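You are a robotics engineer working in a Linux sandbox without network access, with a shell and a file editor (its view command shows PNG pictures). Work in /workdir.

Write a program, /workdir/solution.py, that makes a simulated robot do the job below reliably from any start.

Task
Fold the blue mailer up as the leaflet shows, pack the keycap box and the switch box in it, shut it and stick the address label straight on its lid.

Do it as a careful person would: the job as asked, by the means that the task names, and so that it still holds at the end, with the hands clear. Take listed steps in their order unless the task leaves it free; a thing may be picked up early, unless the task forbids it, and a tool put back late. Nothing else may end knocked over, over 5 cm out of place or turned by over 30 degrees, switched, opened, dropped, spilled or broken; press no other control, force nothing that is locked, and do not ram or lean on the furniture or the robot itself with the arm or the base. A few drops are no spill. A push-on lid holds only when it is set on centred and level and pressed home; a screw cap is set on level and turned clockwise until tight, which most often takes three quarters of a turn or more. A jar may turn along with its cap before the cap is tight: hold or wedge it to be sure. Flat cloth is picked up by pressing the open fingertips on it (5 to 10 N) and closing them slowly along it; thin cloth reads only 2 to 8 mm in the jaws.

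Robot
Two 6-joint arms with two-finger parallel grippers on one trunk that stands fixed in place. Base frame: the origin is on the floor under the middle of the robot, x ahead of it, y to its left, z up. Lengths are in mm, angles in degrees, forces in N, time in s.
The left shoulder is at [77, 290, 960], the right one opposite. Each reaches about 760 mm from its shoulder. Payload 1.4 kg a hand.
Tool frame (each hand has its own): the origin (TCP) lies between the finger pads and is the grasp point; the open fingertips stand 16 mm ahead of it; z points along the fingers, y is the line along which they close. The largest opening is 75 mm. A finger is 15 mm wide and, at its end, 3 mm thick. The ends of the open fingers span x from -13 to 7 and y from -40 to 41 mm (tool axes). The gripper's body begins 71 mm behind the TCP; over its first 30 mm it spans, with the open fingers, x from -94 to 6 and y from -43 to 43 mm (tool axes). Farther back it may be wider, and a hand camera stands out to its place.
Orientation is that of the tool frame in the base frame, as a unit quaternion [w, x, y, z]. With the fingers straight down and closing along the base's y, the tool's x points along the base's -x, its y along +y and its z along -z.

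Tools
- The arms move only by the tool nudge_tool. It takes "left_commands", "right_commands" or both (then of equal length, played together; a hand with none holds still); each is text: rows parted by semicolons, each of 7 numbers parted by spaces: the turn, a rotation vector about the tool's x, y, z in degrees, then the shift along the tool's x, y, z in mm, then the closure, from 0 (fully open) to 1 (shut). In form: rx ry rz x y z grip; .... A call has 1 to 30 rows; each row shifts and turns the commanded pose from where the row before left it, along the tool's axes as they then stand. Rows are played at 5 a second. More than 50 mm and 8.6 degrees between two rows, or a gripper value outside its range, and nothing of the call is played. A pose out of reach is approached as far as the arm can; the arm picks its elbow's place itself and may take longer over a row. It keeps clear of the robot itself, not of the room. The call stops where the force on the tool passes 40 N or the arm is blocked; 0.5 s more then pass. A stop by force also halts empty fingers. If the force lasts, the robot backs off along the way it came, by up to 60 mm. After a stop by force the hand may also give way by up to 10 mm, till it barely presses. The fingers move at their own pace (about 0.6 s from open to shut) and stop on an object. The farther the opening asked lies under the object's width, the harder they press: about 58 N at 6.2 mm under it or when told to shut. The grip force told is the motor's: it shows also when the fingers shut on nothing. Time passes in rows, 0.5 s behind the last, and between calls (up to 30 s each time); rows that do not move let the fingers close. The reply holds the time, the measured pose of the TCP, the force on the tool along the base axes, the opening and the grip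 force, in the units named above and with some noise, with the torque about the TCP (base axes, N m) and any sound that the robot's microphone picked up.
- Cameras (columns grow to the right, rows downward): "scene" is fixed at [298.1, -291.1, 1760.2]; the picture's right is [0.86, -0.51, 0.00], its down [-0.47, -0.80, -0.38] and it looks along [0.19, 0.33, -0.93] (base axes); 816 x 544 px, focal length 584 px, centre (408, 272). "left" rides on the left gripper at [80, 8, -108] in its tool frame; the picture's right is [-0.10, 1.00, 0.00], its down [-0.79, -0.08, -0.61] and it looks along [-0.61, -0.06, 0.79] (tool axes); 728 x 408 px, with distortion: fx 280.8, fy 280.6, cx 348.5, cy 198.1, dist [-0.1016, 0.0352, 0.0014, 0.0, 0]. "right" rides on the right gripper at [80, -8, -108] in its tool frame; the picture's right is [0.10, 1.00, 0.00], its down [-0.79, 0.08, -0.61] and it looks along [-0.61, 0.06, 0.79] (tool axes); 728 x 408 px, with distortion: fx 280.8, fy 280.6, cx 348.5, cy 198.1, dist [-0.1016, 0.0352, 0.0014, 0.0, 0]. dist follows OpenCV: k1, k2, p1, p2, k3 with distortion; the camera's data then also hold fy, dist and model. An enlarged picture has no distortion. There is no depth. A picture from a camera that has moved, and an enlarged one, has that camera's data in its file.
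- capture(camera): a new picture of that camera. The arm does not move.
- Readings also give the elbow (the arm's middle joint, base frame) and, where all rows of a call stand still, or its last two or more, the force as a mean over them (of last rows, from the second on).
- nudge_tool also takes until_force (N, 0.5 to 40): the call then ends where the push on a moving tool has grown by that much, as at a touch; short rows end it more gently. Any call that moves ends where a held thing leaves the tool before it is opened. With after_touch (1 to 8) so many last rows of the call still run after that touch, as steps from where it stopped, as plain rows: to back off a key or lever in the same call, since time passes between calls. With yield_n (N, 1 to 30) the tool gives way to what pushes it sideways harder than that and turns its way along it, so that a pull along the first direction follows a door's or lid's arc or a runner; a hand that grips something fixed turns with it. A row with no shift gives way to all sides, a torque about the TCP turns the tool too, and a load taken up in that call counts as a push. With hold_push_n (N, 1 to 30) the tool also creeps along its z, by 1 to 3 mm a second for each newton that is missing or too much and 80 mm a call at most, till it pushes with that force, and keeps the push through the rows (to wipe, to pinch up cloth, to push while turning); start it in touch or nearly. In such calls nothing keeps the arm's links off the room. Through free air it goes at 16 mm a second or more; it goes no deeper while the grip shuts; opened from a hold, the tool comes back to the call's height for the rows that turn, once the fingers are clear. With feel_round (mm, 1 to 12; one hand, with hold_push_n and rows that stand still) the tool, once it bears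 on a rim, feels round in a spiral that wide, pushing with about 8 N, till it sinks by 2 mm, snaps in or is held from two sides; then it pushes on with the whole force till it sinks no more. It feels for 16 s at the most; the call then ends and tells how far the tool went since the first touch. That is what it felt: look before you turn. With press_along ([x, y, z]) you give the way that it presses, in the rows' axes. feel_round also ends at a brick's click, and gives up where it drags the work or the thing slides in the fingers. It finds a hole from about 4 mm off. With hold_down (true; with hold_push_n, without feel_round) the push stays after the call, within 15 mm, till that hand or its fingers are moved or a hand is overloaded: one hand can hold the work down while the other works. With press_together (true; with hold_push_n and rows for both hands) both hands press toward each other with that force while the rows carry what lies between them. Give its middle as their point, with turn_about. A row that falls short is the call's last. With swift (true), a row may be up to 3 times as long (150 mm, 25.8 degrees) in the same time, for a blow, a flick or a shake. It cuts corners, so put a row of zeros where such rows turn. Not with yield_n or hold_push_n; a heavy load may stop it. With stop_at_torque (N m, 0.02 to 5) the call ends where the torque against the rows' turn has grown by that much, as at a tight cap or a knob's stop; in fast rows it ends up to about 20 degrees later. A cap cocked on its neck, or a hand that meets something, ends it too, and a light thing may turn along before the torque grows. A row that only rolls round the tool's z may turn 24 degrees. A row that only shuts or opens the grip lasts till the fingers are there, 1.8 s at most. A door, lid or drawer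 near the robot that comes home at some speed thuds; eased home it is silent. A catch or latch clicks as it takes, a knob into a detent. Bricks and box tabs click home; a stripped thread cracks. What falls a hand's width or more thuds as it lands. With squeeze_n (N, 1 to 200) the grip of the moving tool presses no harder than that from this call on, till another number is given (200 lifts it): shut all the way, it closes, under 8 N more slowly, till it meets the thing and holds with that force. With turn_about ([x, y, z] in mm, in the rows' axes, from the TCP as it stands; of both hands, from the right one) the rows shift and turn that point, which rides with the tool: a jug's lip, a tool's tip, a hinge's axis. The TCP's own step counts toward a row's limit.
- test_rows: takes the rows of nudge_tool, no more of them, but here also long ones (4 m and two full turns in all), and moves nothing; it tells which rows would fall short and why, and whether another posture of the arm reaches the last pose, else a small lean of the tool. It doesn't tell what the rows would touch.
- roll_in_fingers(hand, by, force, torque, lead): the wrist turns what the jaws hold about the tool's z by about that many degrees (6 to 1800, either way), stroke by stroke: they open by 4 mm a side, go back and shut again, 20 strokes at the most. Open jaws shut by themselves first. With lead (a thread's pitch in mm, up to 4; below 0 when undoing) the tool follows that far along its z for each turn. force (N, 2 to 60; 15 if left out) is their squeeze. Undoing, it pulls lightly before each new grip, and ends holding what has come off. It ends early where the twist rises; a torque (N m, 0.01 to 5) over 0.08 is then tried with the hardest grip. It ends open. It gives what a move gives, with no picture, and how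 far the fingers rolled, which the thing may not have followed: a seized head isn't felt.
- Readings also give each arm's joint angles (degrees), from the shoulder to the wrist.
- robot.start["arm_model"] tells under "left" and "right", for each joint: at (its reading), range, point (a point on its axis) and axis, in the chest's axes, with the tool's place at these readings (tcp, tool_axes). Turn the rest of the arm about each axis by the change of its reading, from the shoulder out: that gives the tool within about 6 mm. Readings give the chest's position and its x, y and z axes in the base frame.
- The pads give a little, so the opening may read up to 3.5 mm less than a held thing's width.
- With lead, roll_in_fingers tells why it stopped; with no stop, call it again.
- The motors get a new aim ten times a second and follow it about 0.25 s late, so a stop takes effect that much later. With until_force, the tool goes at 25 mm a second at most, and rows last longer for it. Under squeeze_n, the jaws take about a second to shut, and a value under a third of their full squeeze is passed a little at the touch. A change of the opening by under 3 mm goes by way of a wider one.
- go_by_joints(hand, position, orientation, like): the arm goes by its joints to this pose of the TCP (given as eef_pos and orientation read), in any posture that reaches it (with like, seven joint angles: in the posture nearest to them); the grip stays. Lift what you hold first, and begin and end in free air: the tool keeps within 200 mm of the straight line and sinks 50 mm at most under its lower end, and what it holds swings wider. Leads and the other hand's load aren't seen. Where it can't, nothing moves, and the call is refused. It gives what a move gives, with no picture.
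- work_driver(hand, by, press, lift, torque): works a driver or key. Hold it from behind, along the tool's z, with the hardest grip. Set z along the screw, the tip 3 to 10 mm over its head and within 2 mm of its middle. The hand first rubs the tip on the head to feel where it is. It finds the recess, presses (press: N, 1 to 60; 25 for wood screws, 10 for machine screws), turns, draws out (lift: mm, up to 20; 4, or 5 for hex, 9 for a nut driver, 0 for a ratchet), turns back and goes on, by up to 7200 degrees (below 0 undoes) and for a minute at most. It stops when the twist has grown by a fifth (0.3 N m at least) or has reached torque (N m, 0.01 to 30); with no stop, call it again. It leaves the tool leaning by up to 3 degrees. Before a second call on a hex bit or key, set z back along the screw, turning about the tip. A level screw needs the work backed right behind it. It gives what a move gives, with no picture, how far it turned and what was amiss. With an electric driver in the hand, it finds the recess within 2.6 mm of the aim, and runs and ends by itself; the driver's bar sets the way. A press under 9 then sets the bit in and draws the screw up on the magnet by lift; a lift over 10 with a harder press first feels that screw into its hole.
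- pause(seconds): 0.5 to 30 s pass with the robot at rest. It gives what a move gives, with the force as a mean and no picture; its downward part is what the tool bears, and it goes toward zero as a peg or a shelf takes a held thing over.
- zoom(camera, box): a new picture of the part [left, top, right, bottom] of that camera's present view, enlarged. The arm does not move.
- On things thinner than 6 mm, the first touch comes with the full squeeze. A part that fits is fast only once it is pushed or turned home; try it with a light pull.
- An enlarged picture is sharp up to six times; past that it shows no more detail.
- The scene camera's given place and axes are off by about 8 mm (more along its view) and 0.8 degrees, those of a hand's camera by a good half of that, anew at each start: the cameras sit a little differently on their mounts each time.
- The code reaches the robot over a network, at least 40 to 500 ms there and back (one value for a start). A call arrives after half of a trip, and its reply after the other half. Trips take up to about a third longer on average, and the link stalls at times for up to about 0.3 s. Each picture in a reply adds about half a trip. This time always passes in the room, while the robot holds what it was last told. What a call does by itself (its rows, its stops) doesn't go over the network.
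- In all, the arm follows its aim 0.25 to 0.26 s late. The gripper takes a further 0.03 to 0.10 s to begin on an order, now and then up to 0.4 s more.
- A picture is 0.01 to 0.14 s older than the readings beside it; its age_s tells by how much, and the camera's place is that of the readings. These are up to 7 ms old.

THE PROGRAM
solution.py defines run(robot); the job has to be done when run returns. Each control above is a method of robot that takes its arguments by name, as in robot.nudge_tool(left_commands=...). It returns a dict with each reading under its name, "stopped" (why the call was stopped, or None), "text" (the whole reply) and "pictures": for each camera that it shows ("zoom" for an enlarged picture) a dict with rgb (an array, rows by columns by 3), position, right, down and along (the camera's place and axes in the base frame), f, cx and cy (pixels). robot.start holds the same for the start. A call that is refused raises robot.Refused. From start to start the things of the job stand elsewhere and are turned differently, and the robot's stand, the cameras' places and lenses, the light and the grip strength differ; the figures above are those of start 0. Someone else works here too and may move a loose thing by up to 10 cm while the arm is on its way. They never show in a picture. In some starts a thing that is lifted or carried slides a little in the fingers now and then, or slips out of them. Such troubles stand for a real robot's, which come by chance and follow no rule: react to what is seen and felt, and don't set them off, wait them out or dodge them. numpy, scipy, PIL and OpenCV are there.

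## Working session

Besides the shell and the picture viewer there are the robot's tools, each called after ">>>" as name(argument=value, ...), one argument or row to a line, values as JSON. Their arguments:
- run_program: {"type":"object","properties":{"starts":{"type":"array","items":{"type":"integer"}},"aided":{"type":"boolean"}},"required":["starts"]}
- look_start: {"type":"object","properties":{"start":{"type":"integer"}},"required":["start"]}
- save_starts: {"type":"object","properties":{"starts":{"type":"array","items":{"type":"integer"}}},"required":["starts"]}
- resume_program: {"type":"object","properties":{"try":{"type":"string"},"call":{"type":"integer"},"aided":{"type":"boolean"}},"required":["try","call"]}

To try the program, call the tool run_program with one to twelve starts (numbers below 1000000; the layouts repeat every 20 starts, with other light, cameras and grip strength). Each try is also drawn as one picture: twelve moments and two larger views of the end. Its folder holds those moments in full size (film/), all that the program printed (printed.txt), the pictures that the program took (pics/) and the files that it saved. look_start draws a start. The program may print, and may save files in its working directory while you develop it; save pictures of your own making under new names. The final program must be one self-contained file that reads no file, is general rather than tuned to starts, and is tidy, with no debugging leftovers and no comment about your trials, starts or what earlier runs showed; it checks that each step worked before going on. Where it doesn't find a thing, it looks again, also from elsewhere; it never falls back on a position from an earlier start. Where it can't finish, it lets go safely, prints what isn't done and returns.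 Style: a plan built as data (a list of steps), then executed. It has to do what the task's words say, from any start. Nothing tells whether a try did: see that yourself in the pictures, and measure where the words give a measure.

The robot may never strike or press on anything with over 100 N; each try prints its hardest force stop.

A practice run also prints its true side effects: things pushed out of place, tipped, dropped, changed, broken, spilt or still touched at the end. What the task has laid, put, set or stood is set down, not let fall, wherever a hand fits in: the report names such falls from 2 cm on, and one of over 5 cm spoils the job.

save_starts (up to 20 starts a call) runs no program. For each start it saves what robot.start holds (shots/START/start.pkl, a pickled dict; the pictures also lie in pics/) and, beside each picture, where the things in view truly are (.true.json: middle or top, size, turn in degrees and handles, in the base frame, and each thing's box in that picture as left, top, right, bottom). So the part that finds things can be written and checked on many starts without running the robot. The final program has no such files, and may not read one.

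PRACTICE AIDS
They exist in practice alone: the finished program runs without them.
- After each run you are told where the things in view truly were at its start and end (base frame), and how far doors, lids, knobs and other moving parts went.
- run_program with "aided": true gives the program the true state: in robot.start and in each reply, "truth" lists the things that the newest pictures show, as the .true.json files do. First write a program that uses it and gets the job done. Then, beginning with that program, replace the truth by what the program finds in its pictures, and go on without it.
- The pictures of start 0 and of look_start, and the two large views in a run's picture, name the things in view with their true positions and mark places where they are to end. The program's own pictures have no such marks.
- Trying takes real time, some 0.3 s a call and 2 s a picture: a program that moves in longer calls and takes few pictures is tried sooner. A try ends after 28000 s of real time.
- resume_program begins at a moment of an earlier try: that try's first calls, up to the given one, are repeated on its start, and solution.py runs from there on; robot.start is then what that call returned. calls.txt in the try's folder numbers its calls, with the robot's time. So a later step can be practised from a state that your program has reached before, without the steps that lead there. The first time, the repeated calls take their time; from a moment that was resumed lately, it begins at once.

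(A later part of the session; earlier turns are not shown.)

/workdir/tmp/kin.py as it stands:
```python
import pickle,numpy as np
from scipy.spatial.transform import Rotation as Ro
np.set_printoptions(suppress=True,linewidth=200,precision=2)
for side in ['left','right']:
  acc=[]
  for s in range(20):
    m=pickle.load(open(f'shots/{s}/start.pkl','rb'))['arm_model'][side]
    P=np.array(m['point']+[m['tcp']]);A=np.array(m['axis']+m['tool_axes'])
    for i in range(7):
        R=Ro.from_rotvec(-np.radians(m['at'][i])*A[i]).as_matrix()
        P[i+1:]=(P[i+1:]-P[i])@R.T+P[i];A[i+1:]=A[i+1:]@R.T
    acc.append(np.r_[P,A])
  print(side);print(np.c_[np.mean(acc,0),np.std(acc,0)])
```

```bash
cd /workdir && ls && cat src/ORDER && wc -l src/*.py && cat mk last && cat src/kin.py src/model.py
```

```text
__pycache__
last
mk
pics
runs
shots
solution.py
src
start0
tmp
kin.py model.py vision.py find.py belief.py motion.py strokes.py
  119 src/belief.py
   48 src/find.py
  108 src/kin.py
   67 src/model.py
  187 src/motion.py
   29 src/strokes.py
  133 src/vision.py
  691 total
#!/bin/bash
cd /workdir; (for f in $(cat src/ORDER); do cat src/$f; done; cat tmp/dev.py "$@") > solution.py; python3 -m py_compile solution.py; date
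#!/bin/bash
# show log of newest run, montage of pics whose number >= $1 into tmp/a.png
cd /workdir; d=$(ls -d runs/* | tail -1); echo $d; date; cat $d/log.txt | cut -c1-220
fs=$(ls $d/pics/*.png | grep -v '/000_' | tail -${1:-12})
python3 tmp/mont.py tmp/a.png ${2:-4} ${3:-400} $fs
import numpy as np
import cv2
from scipy.optimize import least_squares
from scipy.spatial.transform import Rotation

# ---------------------------------------------------------------- poses

def unit(v):
    v = np.asarray(v, float)
    return v / np.linalg.norm(v)


def rot(rotvec_deg):
    return cv2.Rodrigues(np.radians(np.asarray(rotvec_deg, float)))[0]


def rotvec(R):
    return np.degrees(Rotation.from_matrix(R).as_rotvec())


def pose(R=np.eye(3), p=(0, 0, 0)):
    T = np.eye(4)
    T[:3, :3], T[:3, 3] = R, p
    return T


def inv(T):
    return pose(T[:3, :3].T, -T[:3, :3].T @ T[:3, 3])


def apply(T, points):
    return np.asarray(points, float) @ T[:3, :3].T + T[:3, 3]


def hinge(point, axis, degrees):
    """The turn about a line, as a pose."""
    R = rot(np.asarray(axis, float) * degrees)
    return pose(R, np.asarray(point, float) - R @ point)


def blend(A, B, s):
    turn = rot(s * rotvec(A[:3, :3].T @ B[:3, :3]))
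    return pose(A[:3, :3] @ turn, (1 - s) * A[:3, 3] + s * B[:3, 3])


def wrap(degrees, period=360.0):
    return (degrees + period / 2) % period - period / 2


# ---------------------------------------------------------------- arm kinematics

SIGN = {"left": 1, "right": -1}
JOINT_RANGE = np.array([[-148, 173], [-88, 118], [2, 175], [-88, 88], [2, 178], [-118, 118]], float)
CHEST_Z = 960.0


def chain(side):
    """Joint points, joint axes and the tool pose with all six joints at zero."""
    s = SIGN[side]
    points = np.array([[60, 300, 0], [80, 300, 0], [80, 300, 264], [20, 300, 509], [20, 300, 583], [20, 300, 583]], float)
    axes = np.array([[0, 0, -s], [0, 1, 0], [0, 1, 0], [0, 1, 0], [-s, 0, 0], [0, 1, 0]], float)
    tool = pose(np.array([[1, 0, 0], [0, 0, s], [0, -s, 0]], float).T, (64, 133.7 * s, 583 + CHEST_Z))
    return points * (1, s, 1) + (0, 0, CHEST_Z), axes, tool


CHAIN = {side: chain(side) for side in SIGN}


def forward(side, q):
    """The tool pose, the joint points and the joint axes at joint angles q."""
    points, axes, tool = CHAIN[side]
    T, at, along = np.eye(4), [], []
    for point, axis, angle in zip(points, axes, q):
        at.append(apply(T, point))
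        along.append(T[:3, :3] @ axis)
        T = T @ hinge(point, axis, angle)
    return T @ tool, np.array(at), np.array(along)


def inverse(side, T):
    """Joint angles for a tool pose, and the least room to a joint's limit in degrees (below 0: out of reach)."""
    s = SIGN[side]
    x, z = T[:3, 0], T[:3, 2]
    wrist = T[:3, 3] - 44 * x - 166.3 * z - (60, 300 * s, CHEST_Z)
    bearing = np.arctan2(wrist[1], wrist[0])
    out = np.array([np.cos(bearing), np.sin(bearing), 0])
    across = np.array([-out[1], out[0], 0])
    pitch = np.arctan2(z @ out, z[2]) % (2 * np.pi)
    r, h = wrist @ out - 20 - 74 * np.sin(pitch), wrist[2] - 74 * np.cos(pitch)
    upper, fore, kink = 264.0, np.hypot(60, 245), np.arctan2(60, 245)
    cosine = (r * r + h * h - upper ** 2 - fore ** 2) / (2 * upper * fore)
    bend = np.arccos(np.clip(cosine, -1, 1))
    shoulder = np.arctan2(r, h) - np.arctan2(fore * np.sin(bend), upper + fore * np.cos(bend))
    x0 = out * np.cos(pitch) - np.array([0, 0, np.sin(pitch)])
    roll = np.arctan2(np.cross(x0, x) @ z, x0 @ x)
    q = np.degrees([-s * bearing, shoulder, bend + kink, pitch - shoulder - bend - kink,
                    np.arccos(np.clip(-s * (z @ across), -1, 1)), -s * roll])
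    stretch = np.degrees(bend) - 12 if cosine < 1 else -12 - 100 * (cosine - 1)
    return q, min(stretch, (q - JOINT_RANGE[:, 0]).min(), (JOINT_RANGE[:, 1] - q).min())


def read_pose(reply, side):
    w, x, y, z = reply[side + "_orientation"]
    return pose(Rotation.from_quat([x, y, z, w]).as_matrix(), reply[side + "_eef_pos"])


def read_joints(reply, side):
    return np.delete(np.array(reply[side + "_joint angles"], float), 2)


# ---------------------------------------------------------------- the mailer's cut
# Mailer frame: origin in the middle of the floor panel, x to the right, y to the back, z up.

CARD = 2.9


def both_halves(right_half):
    return right_half + [(-x, y) for x, y in right_half[::-1]]


def make_panels():
    """name: (parent, hinge point, hinge axis, outline), all as in the flat blank."""
    notch = [(10.5 * np.sin(a), -107.1 + 10.5 * np.cos(a)) for a in np.radians([12, 38, 64, 90])]
    corner = [(43.2 + 21 * np.cos(a), 233.7 + 21 * np.sin(a)) for a in np.radians([0, 22.5, 45, 67.5, 90])]
    panels = {
        "floor": (None, None, None, both_halves([(80.25, -50.5), (80.25, 50.5)])),
        "front": ("floor", (0, -50.5, 0), (-1, 0, 0), both_halves(notch + [(76.85, -107.1), (76.85, -50.5)])),
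        "back": ("floor", (0, 50.5, 0), (1, 0, 0), both_halves([(76.85, 50.5), (76.85, 107.3)])),
        "lid": ("back", (0, 107.3, 0), (1, 0, 0), both_halves([(69.3, 107.3), (69.3, 204.7)])),
        "tuck": ("lid", (0, 204.7, 0), (1, 0, 0), both_halves([(64.2, 204.7)] + corner)),
    }
    ear = [(76.85, 53.4), (118.6, 53.4), (122.6, 57.5), (122.6, 88.6), (97.5, 103.2), (76.85, 104.4)]
    sided = {
        "front ear": ("front", 76.85, [(x, -y) for x, y in ear[::-1]]),
        "back ear": ("back", 76.85, ear),
        "wing": ("lid", 69.1, [(69.1, 109.5), (76.8, 110.6), (82.4, 113.1), (91.5, 119.2), (100, 127.5),
                               (110.3, 140.5), (116, 150.4), (116, 180.9), (69.1, 197.8)]),
        "outer": ("floor", 80.25, [(80.25, -50.5), (85, -51.9), (137.3, -51.9), (137.3, 51.9), (85, 51.9), (80.25, 50.5)]),
        "top": ("outer", 137.3, [(137.3, -47.7), (144.05, -47.7), (144.05, 47.7), (137.3, 47.7)]),
        "inner": ("top", 144.05, [(144.05, -47.7), (197.9, -44.5), (197.9, -10.3), (200.9, -7.7),
                                  (200.9, 7.7), (197.9, 10.3), (197.9, 44.5), (144.05, 47.7)]),
    }
    for side, s in (("left", -1), ("right", 1)):
        for name, (parent, x, outline) in sided.items():
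            parent = f"{side} {parent}" if parent in sided else parent
            panels[f"{side} {name}"] = (parent, (s * x, 0, 0), (0, -s, 0), [(s * u, v) for u, v in outline[::s]])
    return panels


PANELS = make_panels()
SLOTS = [[(s * x, y) for x, y in [(71, -10.8), (71, 10.8), (75.8, 10.8), (75.8, -10.8)][::s]] for s in (-1, 1)]


def panel_poses(angles):
    """For each panel, the pose that takes its flat points to their folded place."""
    poses = {}
    for name, (parent, point, axis, _) in PANELS.items():
        poses[name] = poses[parent] @ hinge(point, axis, angles.get(name, 0.0)) if parent else np.eye(4)
    return poses


def edge_samples(outlines, step=5.0):
    """Points on the upper and lower edges of anticlockwise outlines, and the edges' directions."""
    points, tangents = [], []
    for outline in outlines:
        for a, b in zip(np.array(outline), np.roll(outline, -1, axis=0)):
            count = max(1, round(np.linalg.norm(b - a) / step))
            for s in (np.arange(count) + 0.5) / count:
                for z in (-CARD / 2, CARD / 2):
                    points.append([*(a + s * (b - a)), z])
                    tangents.append([*unit(b - a), 0])
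    return np.array(points), np.array(tangents)


EDGES = {name: edge_samples([panel[3]]) for name, panel in PANELS.items()}
```

```bash
cd /workdir && cat src/vision.py src/find.py src/belief.py
```

```text
# ---------------------------------------------------------------- pictures

class View:
    """A picture with its lens; points are given in the camera's own frame."""

    def __init__(self, picture):
        self.rgb = np.asarray(picture["rgb"], np.float32)
        self.told = pose(Rotation.from_matrix(np.c_[picture["right"], picture["down"], picture["along"]]).as_matrix(),
                         picture["position"])
        self.focal = np.array([picture["f"], picture.get("fy", picture["f"])])
        self.centre = np.array([picture["cx"], picture["cy"]]) - 0.5
        self.dist = np.asarray(picture.get("dist", np.zeros(5)), float)
        self.size = np.array(self.rgb.shape[1::-1])

    def project(self, points):
        points = np.asarray(points, float)
        xy = np.clip(points[..., :2] / np.maximum(points[..., 2:], 1.0), -3, 3)
        x, y = xy[..., 0], xy[..., 1]
        k1, k2, p1, p2, k3 = self.dist
        r2 = np.minimum(x * x + y * y, 3.5)
        radial = 1 + r2 * (k1 + r2 * (k2 + r2 * k3))
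        bent = np.stack([x * radial + 2 * p1 * x * y + p2 * (r2 + 2 * x * x),
                         y * radial + 2 * p2 * x * y + p1 * (r2 + 2 * y * y)], -1)
        return bent * self.focal + self.centre

    def holds(self, pixels, margin=2):
        return ((pixels > margin) & (pixels < self.size - 1 - margin)).all(-1)

    def sample(self, pixels, image=None):
        pixels = pixels.astype(np.float32)
        return cv2.remap(self.rgb if image is None else image, pixels[..., 0], pixels[..., 1], cv2.INTER_LINEAR)


def chroma(rgb):
    """Logarithms of blue over red and of blue over green."""
    logs = np.log(rgb + 4.0)
    return logs[..., 2] - logs[..., 0], logs[..., 2] - logs[..., 1]


def is_blue(rgb):
    over_red, over_green = chroma(rgb)
    return (over_red > 0.42) & (over_green > 0.17)


def is_wood(rgb):
    over_red, over_green = chroma(rgb)
    return (over_red < -0.2) & (over_red > -1.1) & (over_green < -0.13)


def outline_points(view, T, angles, parts):
    """The model's edge samples that lie on its silhouette: panels' indices, pixels and outward normals."""
    poses = {name: T @ P for name, P in panel_poses(angles).items()}
    mask = np.zeros(view.size[::-1], np.uint8)
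    pixels = {name: view.project(apply(poses[name], EDGES[name][0])) for name in PANELS}
    for ring in pixels.values():
        for face in (ring[::2], ring[1::2], (ring[::2] + ring[1::2]) / 2):
            cv2.fillPoly(mask, [np.round(face * 8).astype(np.int32)], 255, shift=3)
    chosen, places, normals = {}, [], []
    for name in parts:
        points, tangents = EDGES[name]
        here = pixels[name]
        along = view.project(apply(poses[name], points + tangents)) - here
        normal = along[:, ::-1] * (1, -1) / np.maximum(np.linalg.norm(along, axis=1, keepdims=True), 1e-6)
        ahead, behind = (view.sample(here[:, None] + normal[:, None] * np.array([[2.0], [3.5], [5.0]]) * s, mask).max(1) > 60
                         for s in (1, -1))
        normal[ahead] *= -1
        twin = here.reshape(-1, 2, 2)[:, ::-1].reshape(-1, 2)
        keep = (ahead != behind) & (((here - twin) * normal).sum(1) >= 0) & view.holds(here)
        chosen[name] = np.flatnonzero(keep)
        places.append(here[keep])
        normals.append(normal[keep])
    return chosen, np.concatenate(places), np.concatenate(normals)


def find_edges(view, pixels, normals, reach):
    """How far along each normal the nearest step from blue card to the table lies; nan where there is none."""
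    steps = np.arange(-reach - 4, reach + 4.1, 0.5)
    line = view.sample(pixels[:, None] + steps[:, None] * normals[:, None])
    blue, wood, red = is_blue(line), is_wood(line), line[..., 0]
    count = len(steps) - 16
    part = lambda values, shift: values[:, 8 + shift:8 + shift + count]
    slope = lambda shift: part(red, shift + 2) - part(red, shift - 2)
    low, mid, high = slope(-1), slope(0), slope(1)
    good = ((part(blue, -8) | part(blue, -5)) & (part(wood, 8) | part(wood, 5)) & (mid >= low) & (mid > high)
            & (mid > 0.3 * (part(red, 7) - part(red, -7))) & (mid > 8))
    shifts = steps[8:8 + count] + 0.25 * (high - low) / np.maximum(2 * mid - low - high, 1e-3)
    best = np.where(good, np.abs(shifts), np.inf).argmin(1)
    rows = np.arange(len(pixels))
    return np.where(good[rows, best], shifts[rows, best], np.nan)


def fit_outline(views, model, sigma, parts=tuple(PANELS), reaches=(40, 25, 14, 8, 4, 3), start=None):
    """Fit parameters with zero-mean priors of spread sigma, so that the model's silhouette meets the pictures'.

    model(x) gives the mailer's pose in each camera and the creases' angles.
    Returns x, its covariance, and for each panel how many of its silhouette points fit and how many there are.
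    """
    sigma = np.asarray(sigma, float)
    x = np.zeros(len(sigma)) if start is None else np.array(start, float)
    for reach in reaches:
        cameras, angles = model(x)
        marks = []
        for view, T in zip(views, cameras):
            chosen, pixels, normals = outline_points(view, T, angles, parts)
            shifts = find_edges(view, pixels, normals, reach) if len(pixels) else np.zeros(0)
            marks.append((chosen, pixels + shifts[:, None] * normals, normals))

        def misses(x):
            cameras, angles = model(x)
            poses, out = panel_poses(angles), []
            for view, T, (chosen, targets, normals) in zip(views, cameras, marks):
                points = np.concatenate([apply(T @ poses[name], EDGES[name][0][i]) for name, i in chosen.items()])
                out.append(((view.project(points) - targets) * normals).sum(1))
            return np.nan_to_num(np.concatenate(out), nan=1e3)

        miss = misses(x)
        J = np.stack([(misses(x + 0.01 * e) - miss) / 0.01 for e in np.eye(len(x))], 1)
        dx = np.zeros(len(x))
        for scale in np.array([1, 0.6, 0.4, 0.3, 0.25, 0.25]) * reach:
            weight = 1 / (1 + ((miss + J @ dx) / scale) ** 2) ** 2 / (2 * scale) ** 2
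            H = J.T @ (J * weight[:, None]) + np.diag(sigma ** -2)
            dx = -np.linalg.solve(H, J.T @ (weight * miss) + x / sigma ** 2)
        x = x + dx
    fits = np.abs(misses(x)) < 1.5
    owner = np.array([name for chosen, _, _ in marks for name, i in chosen.items() for _ in i], str)
    return x, np.linalg.inv(H), {name: (int(fits[owner == name].sum()), int((owner == name).sum())) for name in parts}


def twist(x):
    """A small pose from a shift and a rotation vector."""
    return pose(rot(x[3:6]), x[:3])


def plan_view(view, camera, z, centre, half, cell):
    """The picture redrawn on the level plane z: the image (rows along x, columns along y) and its points."""
    x, y = np.meshgrid(*(np.arange(c - h, c + h, cell) for c, h in zip(centre, half)), indexing="ij")
    points = np.stack([x, y, np.full_like(x, z)], -1)
    local = apply(inv(camera), points)
    pixels = view.project(local)
    pixels[local[..., 2] < 0.45 * np.linalg.norm(local, axis=-1)] = -10
    return view.sample(pixels), points


def find_blank(view, camera):
    """Search the table for the flat blank: its x, y and yaw, and how well it matches (1 is perfect)."""
    cell, size = 5.0, 59
    image, points = plan_view(view, camera, TABLE_Z + CARD, (420.0, 0.0), (600, 620), cell)
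    evidence = is_blue(image).astype(np.float32) - is_wood(image)
    best = (-1, None)
    for yaw in range(-180, 180, 3):
        shape = np.zeros((2 * size + 1, 2 * size + 1), np.float32)
        for panel in PANELS.values():
            outline = np.array(panel[3]) @ rot((0, 0, yaw))[:2, :2].T / cell + size
            cv2.fillPoly(shape, [np.round(outline[:, ::-1]).astype(np.int32)], 1.0)
        shape = 2 * shape - cv2.dilate(shape, np.ones((7, 7)))
        match = cv2.matchTemplate(evidence, shape / np.abs(shape).sum(), cv2.TM_CCORR)
        row, column = np.unravel_index(match.argmax(), match.shape)
        best = max(best, (match.max(), (*points[row + size, column + size, :2], yaw)))
    return np.array(best[1]), best[0]


def find_fingertip(view, near, up):
    """The pixel of a dark fingertip's apex in front of blue card, near a guess; None if it isn't plain."""
    scale = view.focal[0] / 150
    across = np.array([-up[1], up[0]])
    along, aside = np.arange(-22, 14, 0.1), np.arange(-18, 18, 0.1)
    pixels = near + scale * (along[:, None, None] * up + aside[None, :, None] * across)
    patch = cv2.GaussianBlur(view.sample(pixels), (0, 0), 1.5)
    blueness = patch[..., 2] - patch[..., 0]
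    finger = chroma(patch)[0] < 0.62 * np.median(chroma(patch[-100:])[0])
    _, blobs = cv2.connectedComponents(cv2.morphologyEx(finger.astype(np.uint8), cv2.MORPH_OPEN, np.ones((7, 7))))
    roots = blobs[0][blobs[0] > 0]
    if not len(roots) or np.median(blueness[-100:]) < 15:
        return None
    rows, columns = np.nonzero(blobs == np.bincount(roots).argmax())
    end = rows > rows.max() - 15
    if rows.max() > len(along) - 10 or np.ptp(columns[end]) > 50:
        return None
    return pixels[rows.max(), int(round(columns[end].mean()))]


# ---------------------------------------------------------------- what is known of the robot and the mailer

TABLE_Z = 740.0
CREASES = [name for name in PANELS if name != "floor"]
LINK_MASSES = (1.2, 0.9, 0.45, 0.4, 0.6)


def gravity_torque(side, q):
    T, at, along = forward(side, q)
    places = np.array([(at[1] + at[2]) / 2, (at[2] + at[3]) / 2, (at[3] + at[4]) / 2, at[4], apply(T, (-44, 0, -90))])
    weights = np.outer(LINK_MASSES, (0, 0, -9.81e-3))
    return np.array([0.0] + [np.cross(places[j - 1:] - at[j], weights[j - 1:]).sum(0) @ along[j] for j in range(1, 6)])


class Belief:
    """A Kalman filter over the errors of the arms and cameras, the mailer's place and its creases' angles."""

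    def __init__(self):
        blocks = {"scene": ([0] * 6, [9, 9, 12, 0.8, 0.8, 0.8]), "mailer": ([0] * 3, [30, 30, 6])}
        blocks.update({name: ([0], [0.05]) for name in CREASES})
        for side in SIGN:
            blocks[side + " offset"] = ([0] * 6, [1.2, 1.2, 1.2, 2, 2, 2])
            blocks[side + " sag"] = ([0, 0.05, 0.25, 0.2, 0, 0], [0.01, 0.1, 0.2, 0.5, 0.5, 0.01])
            blocks[side + " base"] = ([0] * 6, [5, 5, 4, 0.4, 0.4, 0.1])
            blocks[side + " mount"] = ([0] * 6, [4, 4, 6, 0.4, 0.4, 0.4])
        ends = np.cumsum([len(mean) for mean, _ in blocks.values()])
        self.index = {name: np.arange(end - len(blocks[name][0]), end) for name, end in zip(blocks, ends)}
        self.x = np.concatenate([mean for mean, _ in blocks.values()]).astype(float)
        self.P = np.diag(np.concatenate([spread for _, spread in blocks.values()]) ** 2)

    def get(self, name, x=None):
        return (self.x if x is None else x)[self.index[name]]

    def expect(self, name, mean, spread):
        """Forget what was known of a block and put this guess in its place."""
        i = self.index[name]
        self.x[i] = mean
        self.P[i, :] = self.P[:, i] = 0
        self.P[i, i] = np.square(spread)

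    def loosen(self, name, spread):
        i = self.index[name]
        self.P[i, i] += np.square(spread)

    def spread(self, name):
        return np.sqrt(self.P[self.index[name], self.index[name]])

    def mailer(self, x=None):
        px, py, yaw = self.get("mailer", x)
        return pose(rot((0, 0, yaw)), (px, py, TABLE_Z + CARD / 2))

    def angles(self, x=None):
        return {name: self.get(name, x)[0] for name in CREASES}

    def base(self, side, x=None):
        foot = pose(p=CHAIN[side][0][0])
        return foot @ twist(self.get(side + " base", x)) @ inv(foot)

    def bend(self, side, torque, x=None):
        return self.get(side + " offset", x) + self.get(side + " sag", x) * torque

    def tool(self, side, q, x=None, torque=None):
        """The true tool pose at the joint readings q."""
        torque = gravity_torque(side, q) if torque is None else torque
        return self.base(side, x) @ forward(side, q + self.bend(side, torque, x))[0]

    def joints(self, side, T):
        """The joint readings at which the tool truly is at T."""
        q = inverse(side, inv(self.base(side)) @ T)[0]
        return q - self.bend(side, gravity_torque(side, q))

    def camera(self, name, view, q=None):
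        """A function from the state to the true pose of the camera that took a picture."""
        if name == "scene":
            return lambda x=None: view.told @ twist(self.get("scene", x))
        mount, torque = inv(forward(name, q)[0]) @ view.told, gravity_torque(name, q)
        return lambda x=None: self.tool(name, q, x, torque) @ mount @ twist(self.get(name + " mount", x))

    def jacobian(self, measure):
        here = measure(self.x)
        return np.stack([(measure(self.x + 0.01 * e) - here) / 0.01 for e in np.eye(len(self.x))], 1)

    def observe(self, miss, noise):
        """Take in that miss(state) is zero but for noise."""
        H = self.jacobian(miss)
        gain = self.P @ H.T @ np.linalg.inv(H @ self.P @ H.T + np.eye(len(H)) * noise ** 2)
        self.x = self.x - gain @ miss(self.x)
        self.P = self.P - gain @ H @ self.P

    def see_mailer(self, name, view, q=None, parts=tuple(PANELS), least=25):
        """Fit the mailer to a picture and take the fit in if enough of its outline was found."""
        camera = self.camera(name, view, q)
        T = inv(camera()) @ self.mailer()
        creases = np.concatenate([self.index[crease] for crease in CREASES])

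        def measure(x):
            D = inv(T) @ inv(camera(x)) @ self.mailer(x)
            return np.r_[D[:3, 3], rotvec(D[:3, :3]), (x - self.x)[creases]]

        H = self.jacobian(measure)
        play = [0.2] * 3 + [0.1] * 3 if name == "scene" else [0.6] * 3 + [0.2] * 3
        S = H @ self.P @ H.T + np.diag(np.square(play + [0.02] * len(CREASES)))
        L = np.linalg.cholesky(S)

        def model(u):
            y = L @ u
            return [T @ twist(y)], dict(zip(CREASES, self.x[creases] + y[6:]))

        doubt = 2.5 * np.sqrt(np.diag(S)).max() * view.focal[0] / np.linalg.norm(T[:3, 3])
        reaches = [reach for reach in (60, 45, 32, 22, 14, 8) if reach < 1.5 * doubt] + [5, 3]
        u, cov, score = fit_outline([view], model, np.ones(len(S)), parts, reaches)
        if sum(found for found, _ in score.values()) >= least:
            gain = self.P @ H.T @ np.linalg.inv(S)
            self.x = self.x + gain @ L @ u
            self.P = self.P - gain @ (S - L @ cov @ L.T) @ gain.T
            self.P = (self.P + self.P.T) / 2
        return score
```

```bash
cd /workdir && cat src/motion.py src/strokes.py tmp/dev.py tmp/e9.py
```

```text
# ---------------------------------------------------------------- moving the arms

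STIFFNESS = np.radians([80, 80, 80, 10, 10, 10])    # N m per degree of lag
JAWS = 75.0
TIP = np.array([0.5, 0, 16.0])


class Trouble(Exception):
    """A step didn't come out as it should."""


class Aim:
    """A true tool pose, the opening of the jaws and the force that the fingertips are to put on the world."""

    def __init__(self, T, opening=0.0, force=(0, 0, 0)):
        self.T, self.opening, self.force = T, opening, np.asarray(force, float)

    def toward(self, other, s):
        return Aim(blend(self.T, other.T, s), (1 - s) * self.opening + s * other.opening,
                   (1 - s) * self.force + s * other.force)

    def but(self, shift=(0, 0, 0), opening=None, force=(0, 0, 0)):
        return Aim(pose(p=shift) @ self.T, self.opening if opening is None else opening, force)


class Arm:
    """One arm's last reading, last aim and the pose that its motors were last told."""

    def __init__(self, side, reply):
        self.side = side
        self.read(reply)
        self.aim = Aim(read_pose(reply, side), self.opening)
        self.halt(reply)

    def halt(self, reply):
        """After a stop, the motors are told to stay where the arm is."""
        self.told, self.aim = read_pose(reply, self.side), self.aim.but()
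        self.wanted, self.sense, self.trim = self.q, np.zeros(6), np.zeros(6)

    def read(self, reply):
        self.q = inverse(self.side, read_pose(reply, self.side))[0]
        self.opening = reply[self.side + "_grip_width"]

    def row(self, aim, q):
        """The next row, led ahead of the joint readings q by what friction and the aim's force will take."""
        T, at, along = forward(self.side, q)
        self.sense = np.clip(self.sense + (q - self.wanted) / 0.12, -1, 1)
        friction = np.array([0.25, 0.2, 0.5, 0.5, 0.53, 0.47]) + (0, 0.06, 0, 0, 0, 0) * np.abs(gravity_torque(self.side, q))
        torque = np.cross(along, apply(T, TIP) - at) @ aim.force / 1000
        lead = q + self.sense * friction + self.trim + torque / STIFFNESS
        told = forward(self.side, np.clip(lead, JOINT_RANGE[:, 0] + (3, 3, 22, 3, 3, 3), JOINT_RANGE[:, 1] - 3))[0]
        step = inv(self.told) @ told
        self.told, self.aim, self.wanted = told, aim, q
        return [*rotvec(step[:3, :3]), *step[:3, 3], np.clip(1 - aim.opening / JAWS, 0, 1)]


class Body:
    """Both arms, moved along true poses."""

    def __init__(self, robot):
        self.robot, self.belief = robot, Belief()
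        self.arms = {side: Arm(side, robot.start) for side in SIGN}
        self.lenses = {name: View(picture) for name, picture in robot.start["pictures"].items()}
        self.mounts = {side: inv(self.arms[side].told) @ self.lenses[side].told for side in SIGN}
        self.heard = ""

    def tool(self, side):
        return self.belief.tool(side, self.arms[side].q)

    def take(self, reply):
        for arm in self.arms.values():
            arm.read(reply)
        self.heard += " ".join(line for line in reply["text"].splitlines() if "sound" in line or "click" in line)
        self.reply = reply

    def reset(self, side, T):
        """Go to a pose as it is read, which also makes the motors' aim known."""
        arm = self.arms[side]
        x, y, z, w = Rotation.from_matrix(T[:3, :3]).as_quat()
        self.take(self.robot.go_by_joints(hand=side, position=T[:3, 3].tolist(), orientation=[w, x, y, z]))
        arm.told, arm.wanted, arm.sense = T, inverse(side, T)[0], np.zeros(6)
        arm.aim = Aim(self.belief.tool(side, arm.wanted), arm.aim.opening)

    def steps(self, side, aims, speed, by_joints):
        """The aims and joint readings, one for each row, along a way."""
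        arm, out = self.arms[side], []
        last = Aim(self.belief.tool(side, arm.wanted), arm.aim.opening, arm.aim.force)
        last_q = arm.wanted
        for aim in aims:
            q = self.belief.joints(side, aim.T)
            D = inv(last.T) @ aim.T
            effort = max(np.linalg.norm(D[:3, 3]), 4 * np.linalg.norm(rotvec(D[:3, :3])), 4 * np.abs(q - last_q).max())
            count = int(max(effort / (0.2 * speed), np.linalg.norm(aim.force - last.force) / 5,
                            abs(aim.opening - last.opening) / min(25, 0.4 * speed))) + 1
            for s in np.arange(1, count + 1) / count:
                between = last.toward(aim, s)
                out.append((between, last_q + s * (q - last_q) if by_joints else self.belief.joints(side, between.T)))
            last, last_q = aim, q
        return out

    def play(self, steps, **options):
        count = max(map(len, steps.values()))
        for first in range(0, count, 30):
            rows = {side: np.array([self.arms[side].row(*way[min(i, len(way) - 1)]) for i in range(first, min(count, first + 30))])
                    for side, way in steps.items()}
            every = np.concatenate(list(rows.values()))
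            swift = np.linalg.norm(every[:, :3], axis=1).max() > 8.5 or np.linalg.norm(every[:, 3:6], axis=1).max() > 49
            commands = {side + "_commands": "; ".join(" ".join(f"{v:.4f}" for v in row) for row in table)
                        for side, table in rows.items()}
            reply = self.robot.nudge_tool(swift=bool(swift), **commands, **options)
            self.take(reply)
            if reply["stopped"] or "short by" in reply["text"]:
                for side in steps:
                    self.arms[side].halt(reply)
                raise Trouble(f"the arm was stopped ({reply['stopped'] or 'out of reach'})")

    def move(self, ways, speed=150.0, by_joints=False, **options):
        """Take each named hand through its list of aims, both at once."""
        self.play({side: self.steps(side, aims, speed, by_joints) for side, aims in ways.items()}, **options)

    def settle(self, side, within=1.0):
        """Take out what friction has left between a free hand and its aim."""
        arm = self.arms[side]
        q = self.belief.joints(side, arm.aim.T)
        for _ in range(3):
            if np.linalg.norm(apply(self.tool(side), TIP) - apply(arm.aim.T, TIP)) < within:
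                break
            short = np.sign(q - arm.q) == np.sign(arm.sense)
            arm.trim = np.clip(np.where(short, arm.trim + (q - arm.q), 0), -1, 1)
            arm.wanted = arm.q
            self.play({side: [(arm.aim, q)]})
        arm.trim = np.zeros(6)

    def picture(self, name, points=None):
        """A new picture; with points, enlarged to just hold them."""
        if points is None:
            return View(self.robot.capture(camera=name)["pictures"][name])
        lens = self.lenses[name]
        camera = self.belief.camera(name, lens)() if name == "scene" else self.tool(name) @ self.mounts[name]
        pixels = lens.project(apply(inv(camera), points))
        half = lens.size / 2 * np.clip((np.ptp(pixels, axis=0) / lens.size).max(), 1 / 6, 1)
        middle = np.clip((pixels.min(0) + pixels.max(0)) / 2, half, lens.size - half)
        box = [int(round(v)) for v in (*(middle - half), *(middle + half))]
        return View(self.robot.zoom(camera=name, box=box)["pictures"]["zoom"])

    def camera(self, name, view):
        return self.belief.camera(name, view, None if name == "scene" else self.arms[name].q)()

    def look(self, name, parts=tuple(PANELS), margin=25):
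        """Update the belief from a picture of the mailer; gives the fit's score."""
        if name != "scene":
            return self.belief.see_mailer(name, self.picture(name), self.arms[name].q, parts)
        poses = panel_poses(self.belief.angles())
        points = np.concatenate([apply(self.belief.mailer() @ poses[part], EDGES[part][0][::8]) for part in PANELS])
        points = np.concatenate([points + shift for shift in np.r_[np.eye(3), -np.eye(3)] * margin])
        return self.belief.see_mailer(name, self.picture(name, points), None, parts)

    def see_fingertips(self, side):
        """Learn how the hand's camera sits from where it sees the open fingertips, with the blank behind them."""
        arm, mount = self.arms[side], self.mounts[side]
        frame = [(x, y, z) for x, z in ((20, 25), (-5, -15)) for y in (-58, 58)]
        view = self.picture(side, apply(self.tool(side), frame))
        tips = np.array([(5.6, s * (arm.opening / 2 + 1.0), 15.7) for s in (-1, 1)])
        guesses, behind = (view.project(apply(inv(mount), tips - (0, 0, back))) for back in (0, 20))
        found = [find_fingertip(view, guess, unit(guess - root)) for guess, root in zip(guesses, behind)]
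        if any(tip is None for tip in found):
            return False
        self.belief.observe(lambda x: (view.project(apply(inv(mount @ twist(self.belief.get(side + " mount", x))), tips))
                                       - found).ravel(), 0.15 * view.focal[0] / 150)
        return True


def facing(z, x):
    """The tool's axes with the fingers along z and the camera as near toward x as can be."""
    z = unit(z)
    x = unit(np.asarray(x, float) - z * (z @ x))
    return np.c_[x, np.cross(z, x), z]


def tip_at(point, R, tip=TIP):
    return pose(R, np.asarray(point, float) - R @ tip)


def parked(side):
    return pose(facing((0, 0, -1), (-1, -0.6 * SIGN[side], 0)), (250, 430 * SIGN[side], 1010))


# ---------------------------------------------------------------- strokes, in the mailer's frame
# They are written for the mailer's right half; hand() mirrors them for the left one.

def sin(degrees):
    return np.sin(np.radians(degrees))


def cos(degrees):
    return np.cos(np.radians(degrees))


def hand(side, point, stance, opening=0.0, finger=0, force=(0, 0, 0)):
    """The aim that puts a fingertip on a point.

    stance: where the camera points (0 to the front, 90 outward), the tilt toward finger +1, the lean toward the camera.
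    """
    azimuth, tilt, lean = stance
    mirror = np.array([-SIGN[side], 1, 1])
    camera, across, up = np.array([[sin(azimuth), -cos(azimuth), 0], [cos(azimuth), sin(azimuth), 0], [0, 0, 1]])
    tilted, closing = up * cos(tilt) + across * sin(tilt), across * cos(tilt) - up * sin(tilt)
    R = facing(-(tilted * cos(lean) + camera * sin(lean)) * mirror, (camera * cos(lean) - tilted * sin(lean)) * mirror)
    return Aim(tip_at((point - closing * finger * opening / 2) * mirror, R), opening, force * mirror)


def on(panel, u, v, angles, off=0.0):
    """Where a point of the flat blank comes to lie; off is its distance from the panel's middle, toward the outer face."""
    return apply(panel_poses(angles)[panel], (u, v, -off))

# ---- development helpers
import pickle,time,os,sys
np.set_printoptions(suppress=True,linewidth=200,precision=1)
_out=open('log.txt','w')
def say(*a): print(*a,file=_out,flush=True)
SHORT={'front wall':'front','back wall':'back','lid':'lid','tuck flap':'tuck'}
for _s in SIGN:
    for _a,_b in [('front ear','front ear'),('back ear','back ear'),('lid wing','wing'),('outer wall','outer'),('wall top','top'),('inner wall','inner')]: SHORT[f'{_s} {_a}']=f'{_s} {_b}'
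def abbr(n): return ''.join(w[0] for w in n.split()).upper() if ' ' in n else n
class Spy:
    def __init__(self,robot,n=0):
        self.r=robot;self.n=n;self.start=robot.start;self.Refused=robot.Refused;self.truth={};self.t=0;self.fresh={}
        for t in robot.start.get('truth',[]): self.truth[t['name']]=t
    def __getattr__(self,k):
        f=getattr(self.r,k)
        def g(**kw):
            self.n+=1
            r=f(**kw);self.t=r.get('t',self.t)
            if r.get('pictures'):
                self.fresh={t['name']:t for t in r.get('truth',[])};self.truth.update(self.fresh)
            odd=[l for l in r['text'].splitlines() if k in('nudge_tool','go_by_joints','pause') and not l.startswith(('t:','left_','right_','chest','left joints allow','right joints allow','stops so far'))]
            if odd: say('   !',self.n,k,odd)
            return r
        return g
    def angles(self): return {SHORT[n[12:]]:t['now'] for n,t in self.fresh.items() if n[12:] in SHORT}
def peek(b,label='',w=230):
    M=b.belief.mailer()
    b.picture('scene',apply(M,[(-w,-w*.55,0),(w,-w*.55,0),(-w,w*.75,0),(w,w*.75,0)]))
    m=b.robot.fresh.get('blue mailer',{})
    say('peek',b.robot.n,'t',b.robot.t,label,m.get('centre'),m.get('yaw'),m.get('tilt'),' '.join(f'{abbr(k)}={v:.0f}' for k,v in sorted(b.robot.angles().items()) if abs(v)>.6))
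def where(b,side,label=''):
    M=inv(b.belief.mailer());a=b.arms[side]
    say('  ',side,label,'aim',apply(M@a.aim.T,TIP),'is',apply(M@b.tool(side),TIP),'lag',inverse(side,a.told)[0]-a.q,'F',M[:3,:3]@b.reply[side+'_wrist_force'],'w',a.opening)
def save(b,name):
    r=b.robot;b.robot=None;pickle.dump((r.n,b.__dict__ if False else dump(b)),open(f'ck_{name}.pkl','wb'));b.robot=r;say('CHECKPOINT',name,'call',r.n,'t',r.t)
def dump(o):
    if type(o).__name__ in CLS(): return ('@',type(o).__name__,{k:dump(v) for k,v in o.__dict__.items()})
    if isinstance(o,dict): return {k:dump(v) for k,v in o.items()}
    if isinstance(o,list): return [dump(v) for v in o]
    return o
def CLS(): return {k:v for k,v in globals().items() if isinstance(v,type) and k in('Body','Job','Arm','Aim','Belief','View')}
def undump(o):
    if isinstance(o,tuple) and len(o)==3 and isinstance(o[0],str) and o[0]=='@':
        c=CLS()[o[1]];x=c.__new__(c);x.__dict__.update({k:undump(v) for k,v in o[2].items()});return x
    if isinstance(o,dict): return {k:undump(v) for k,v in o.items()}
    if isinstance(o,list): return [undump(v) for v in o]
    return o
def load(robot,run,name):
    n,d=pickle.load(open(f'/workdir/runs/{run}/ck_{name}.pkl','rb'));b=undump(d);b.robot=Spy(robot,n);return b
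sd=lambda a:np.sin(np.radians(a));cd=lambda a:np.cos(np.radians(a))
def go(b,speed=150,by_joints=False,**ways):
    M=b.belief.mailer()
    b.move({s:[Aim(M@a.T,a.opening,M[:3,:3]@a.force) for a in w] for s,w in ways.items()},speed,by_joints)
def press(side,x,y,st,F=15,w=0): return [hand(side,(x,y,z),st,w,0,(0,0,f)) for z,f in((10,0),(3,0),(3,-F))]
L,R='left','right'
def low(b,side):
    T=inv(b.belief.mailer())@b.tool(side);w=b.arms[side].opening
    P=apply(T,[(x,s*w/2,16) for x in(-5,6) for s in(-1,1)]);return P[P[:,2].argmin()]
def calibrate(robot):
    b=Body(Spy(robot));B=b.belief
    for s in SIGN: b.reset(s,parked(s))
    v=b.picture('scene');m,sc=find_blank(v,v.told)
    B.expect('mailer',m,(8,8,3));b.look('scene')
    M=B.mailer()
    for s in SIGN:
        foot=CHAIN[s][0][0]
        for k,(h,lean,side,roll) in enumerate([(50,25,0,0),(110,10,0,-70),(100,15,0,70),(70,45,0,0),(80,15,30,20),(80,15,-30,-20)]):
            p=apply(M,(0,10,h));out=unit((p-foot)*(1,1,0));ac=np.cross((0,0,1),out)
            z=unit(np.tan(np.radians(lean))*out+np.tan(np.radians(side))*ac-(0,0,1))
            Rr=facing(z,-out)@rot((0,0,roll))
            if k==0:
                ray=Rr@unit((-75,0,124));p=apply(M,(0,20,0))-ray*h/-ray[2]
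            b.move({s:[Aim(tip_at(p,Rr),75)]},350,True)
            if k==0: b.see_fingertips(s)
            b.look(s)
        b.move({s:[Aim(parked(s),0)]},350,True)
    save(b,'cal');return b

def run(robot):
    b=load(robot,'015_start10','h');B=b.belief;M=B.mailer()
    hs=(40,15,15)
    go(b,150,right=[hand(R,(50,0,3),(70,0,40)),hand(R,(50,0,20),(70,0,40)),hand(R,(100,10,20),hs)])
    go(b,80,right=press(R,100,10,hs,14));save(b,'h')
    for t,w,D,P,Q in[(4,70,1.5,3.5,1.5),(4,70,1.5,3.5,2.5),(4,70,1.5,4,4),(4,70,2,6,6),(10,30,1.5,3.5,2.5),(10,30,1.5,4,4)]:
      F=lambda r,z,d=0,p=0:hand(L,(25,-48.5-r,z),(90,-t,0),w,-1,(0,p,-d))
      try:
        go(b,250,left=[F(62,12)]);o=[]
        for a in([F(62,1),F(62,-2,1),F(56.5,-2,1,2),F(56.5,-2,D,P)],[F(56.5,-2,D,Q),F(56.5,2,0,Q)],[F(56.2,6,0,Q)],[F(55.5,10,0,Q)]):
            go(b,40,left=a);o.append(low(b,L)[1:])
        say(t,w,D,P,Q,*o,inverse(L,b.arms[L].told)[0]-b.arms[L].q);peek(b,w=150);o=[]
        go(b,200,left=[F(56,12),F(70,20)])
      except Trouble as e: say(e)
```

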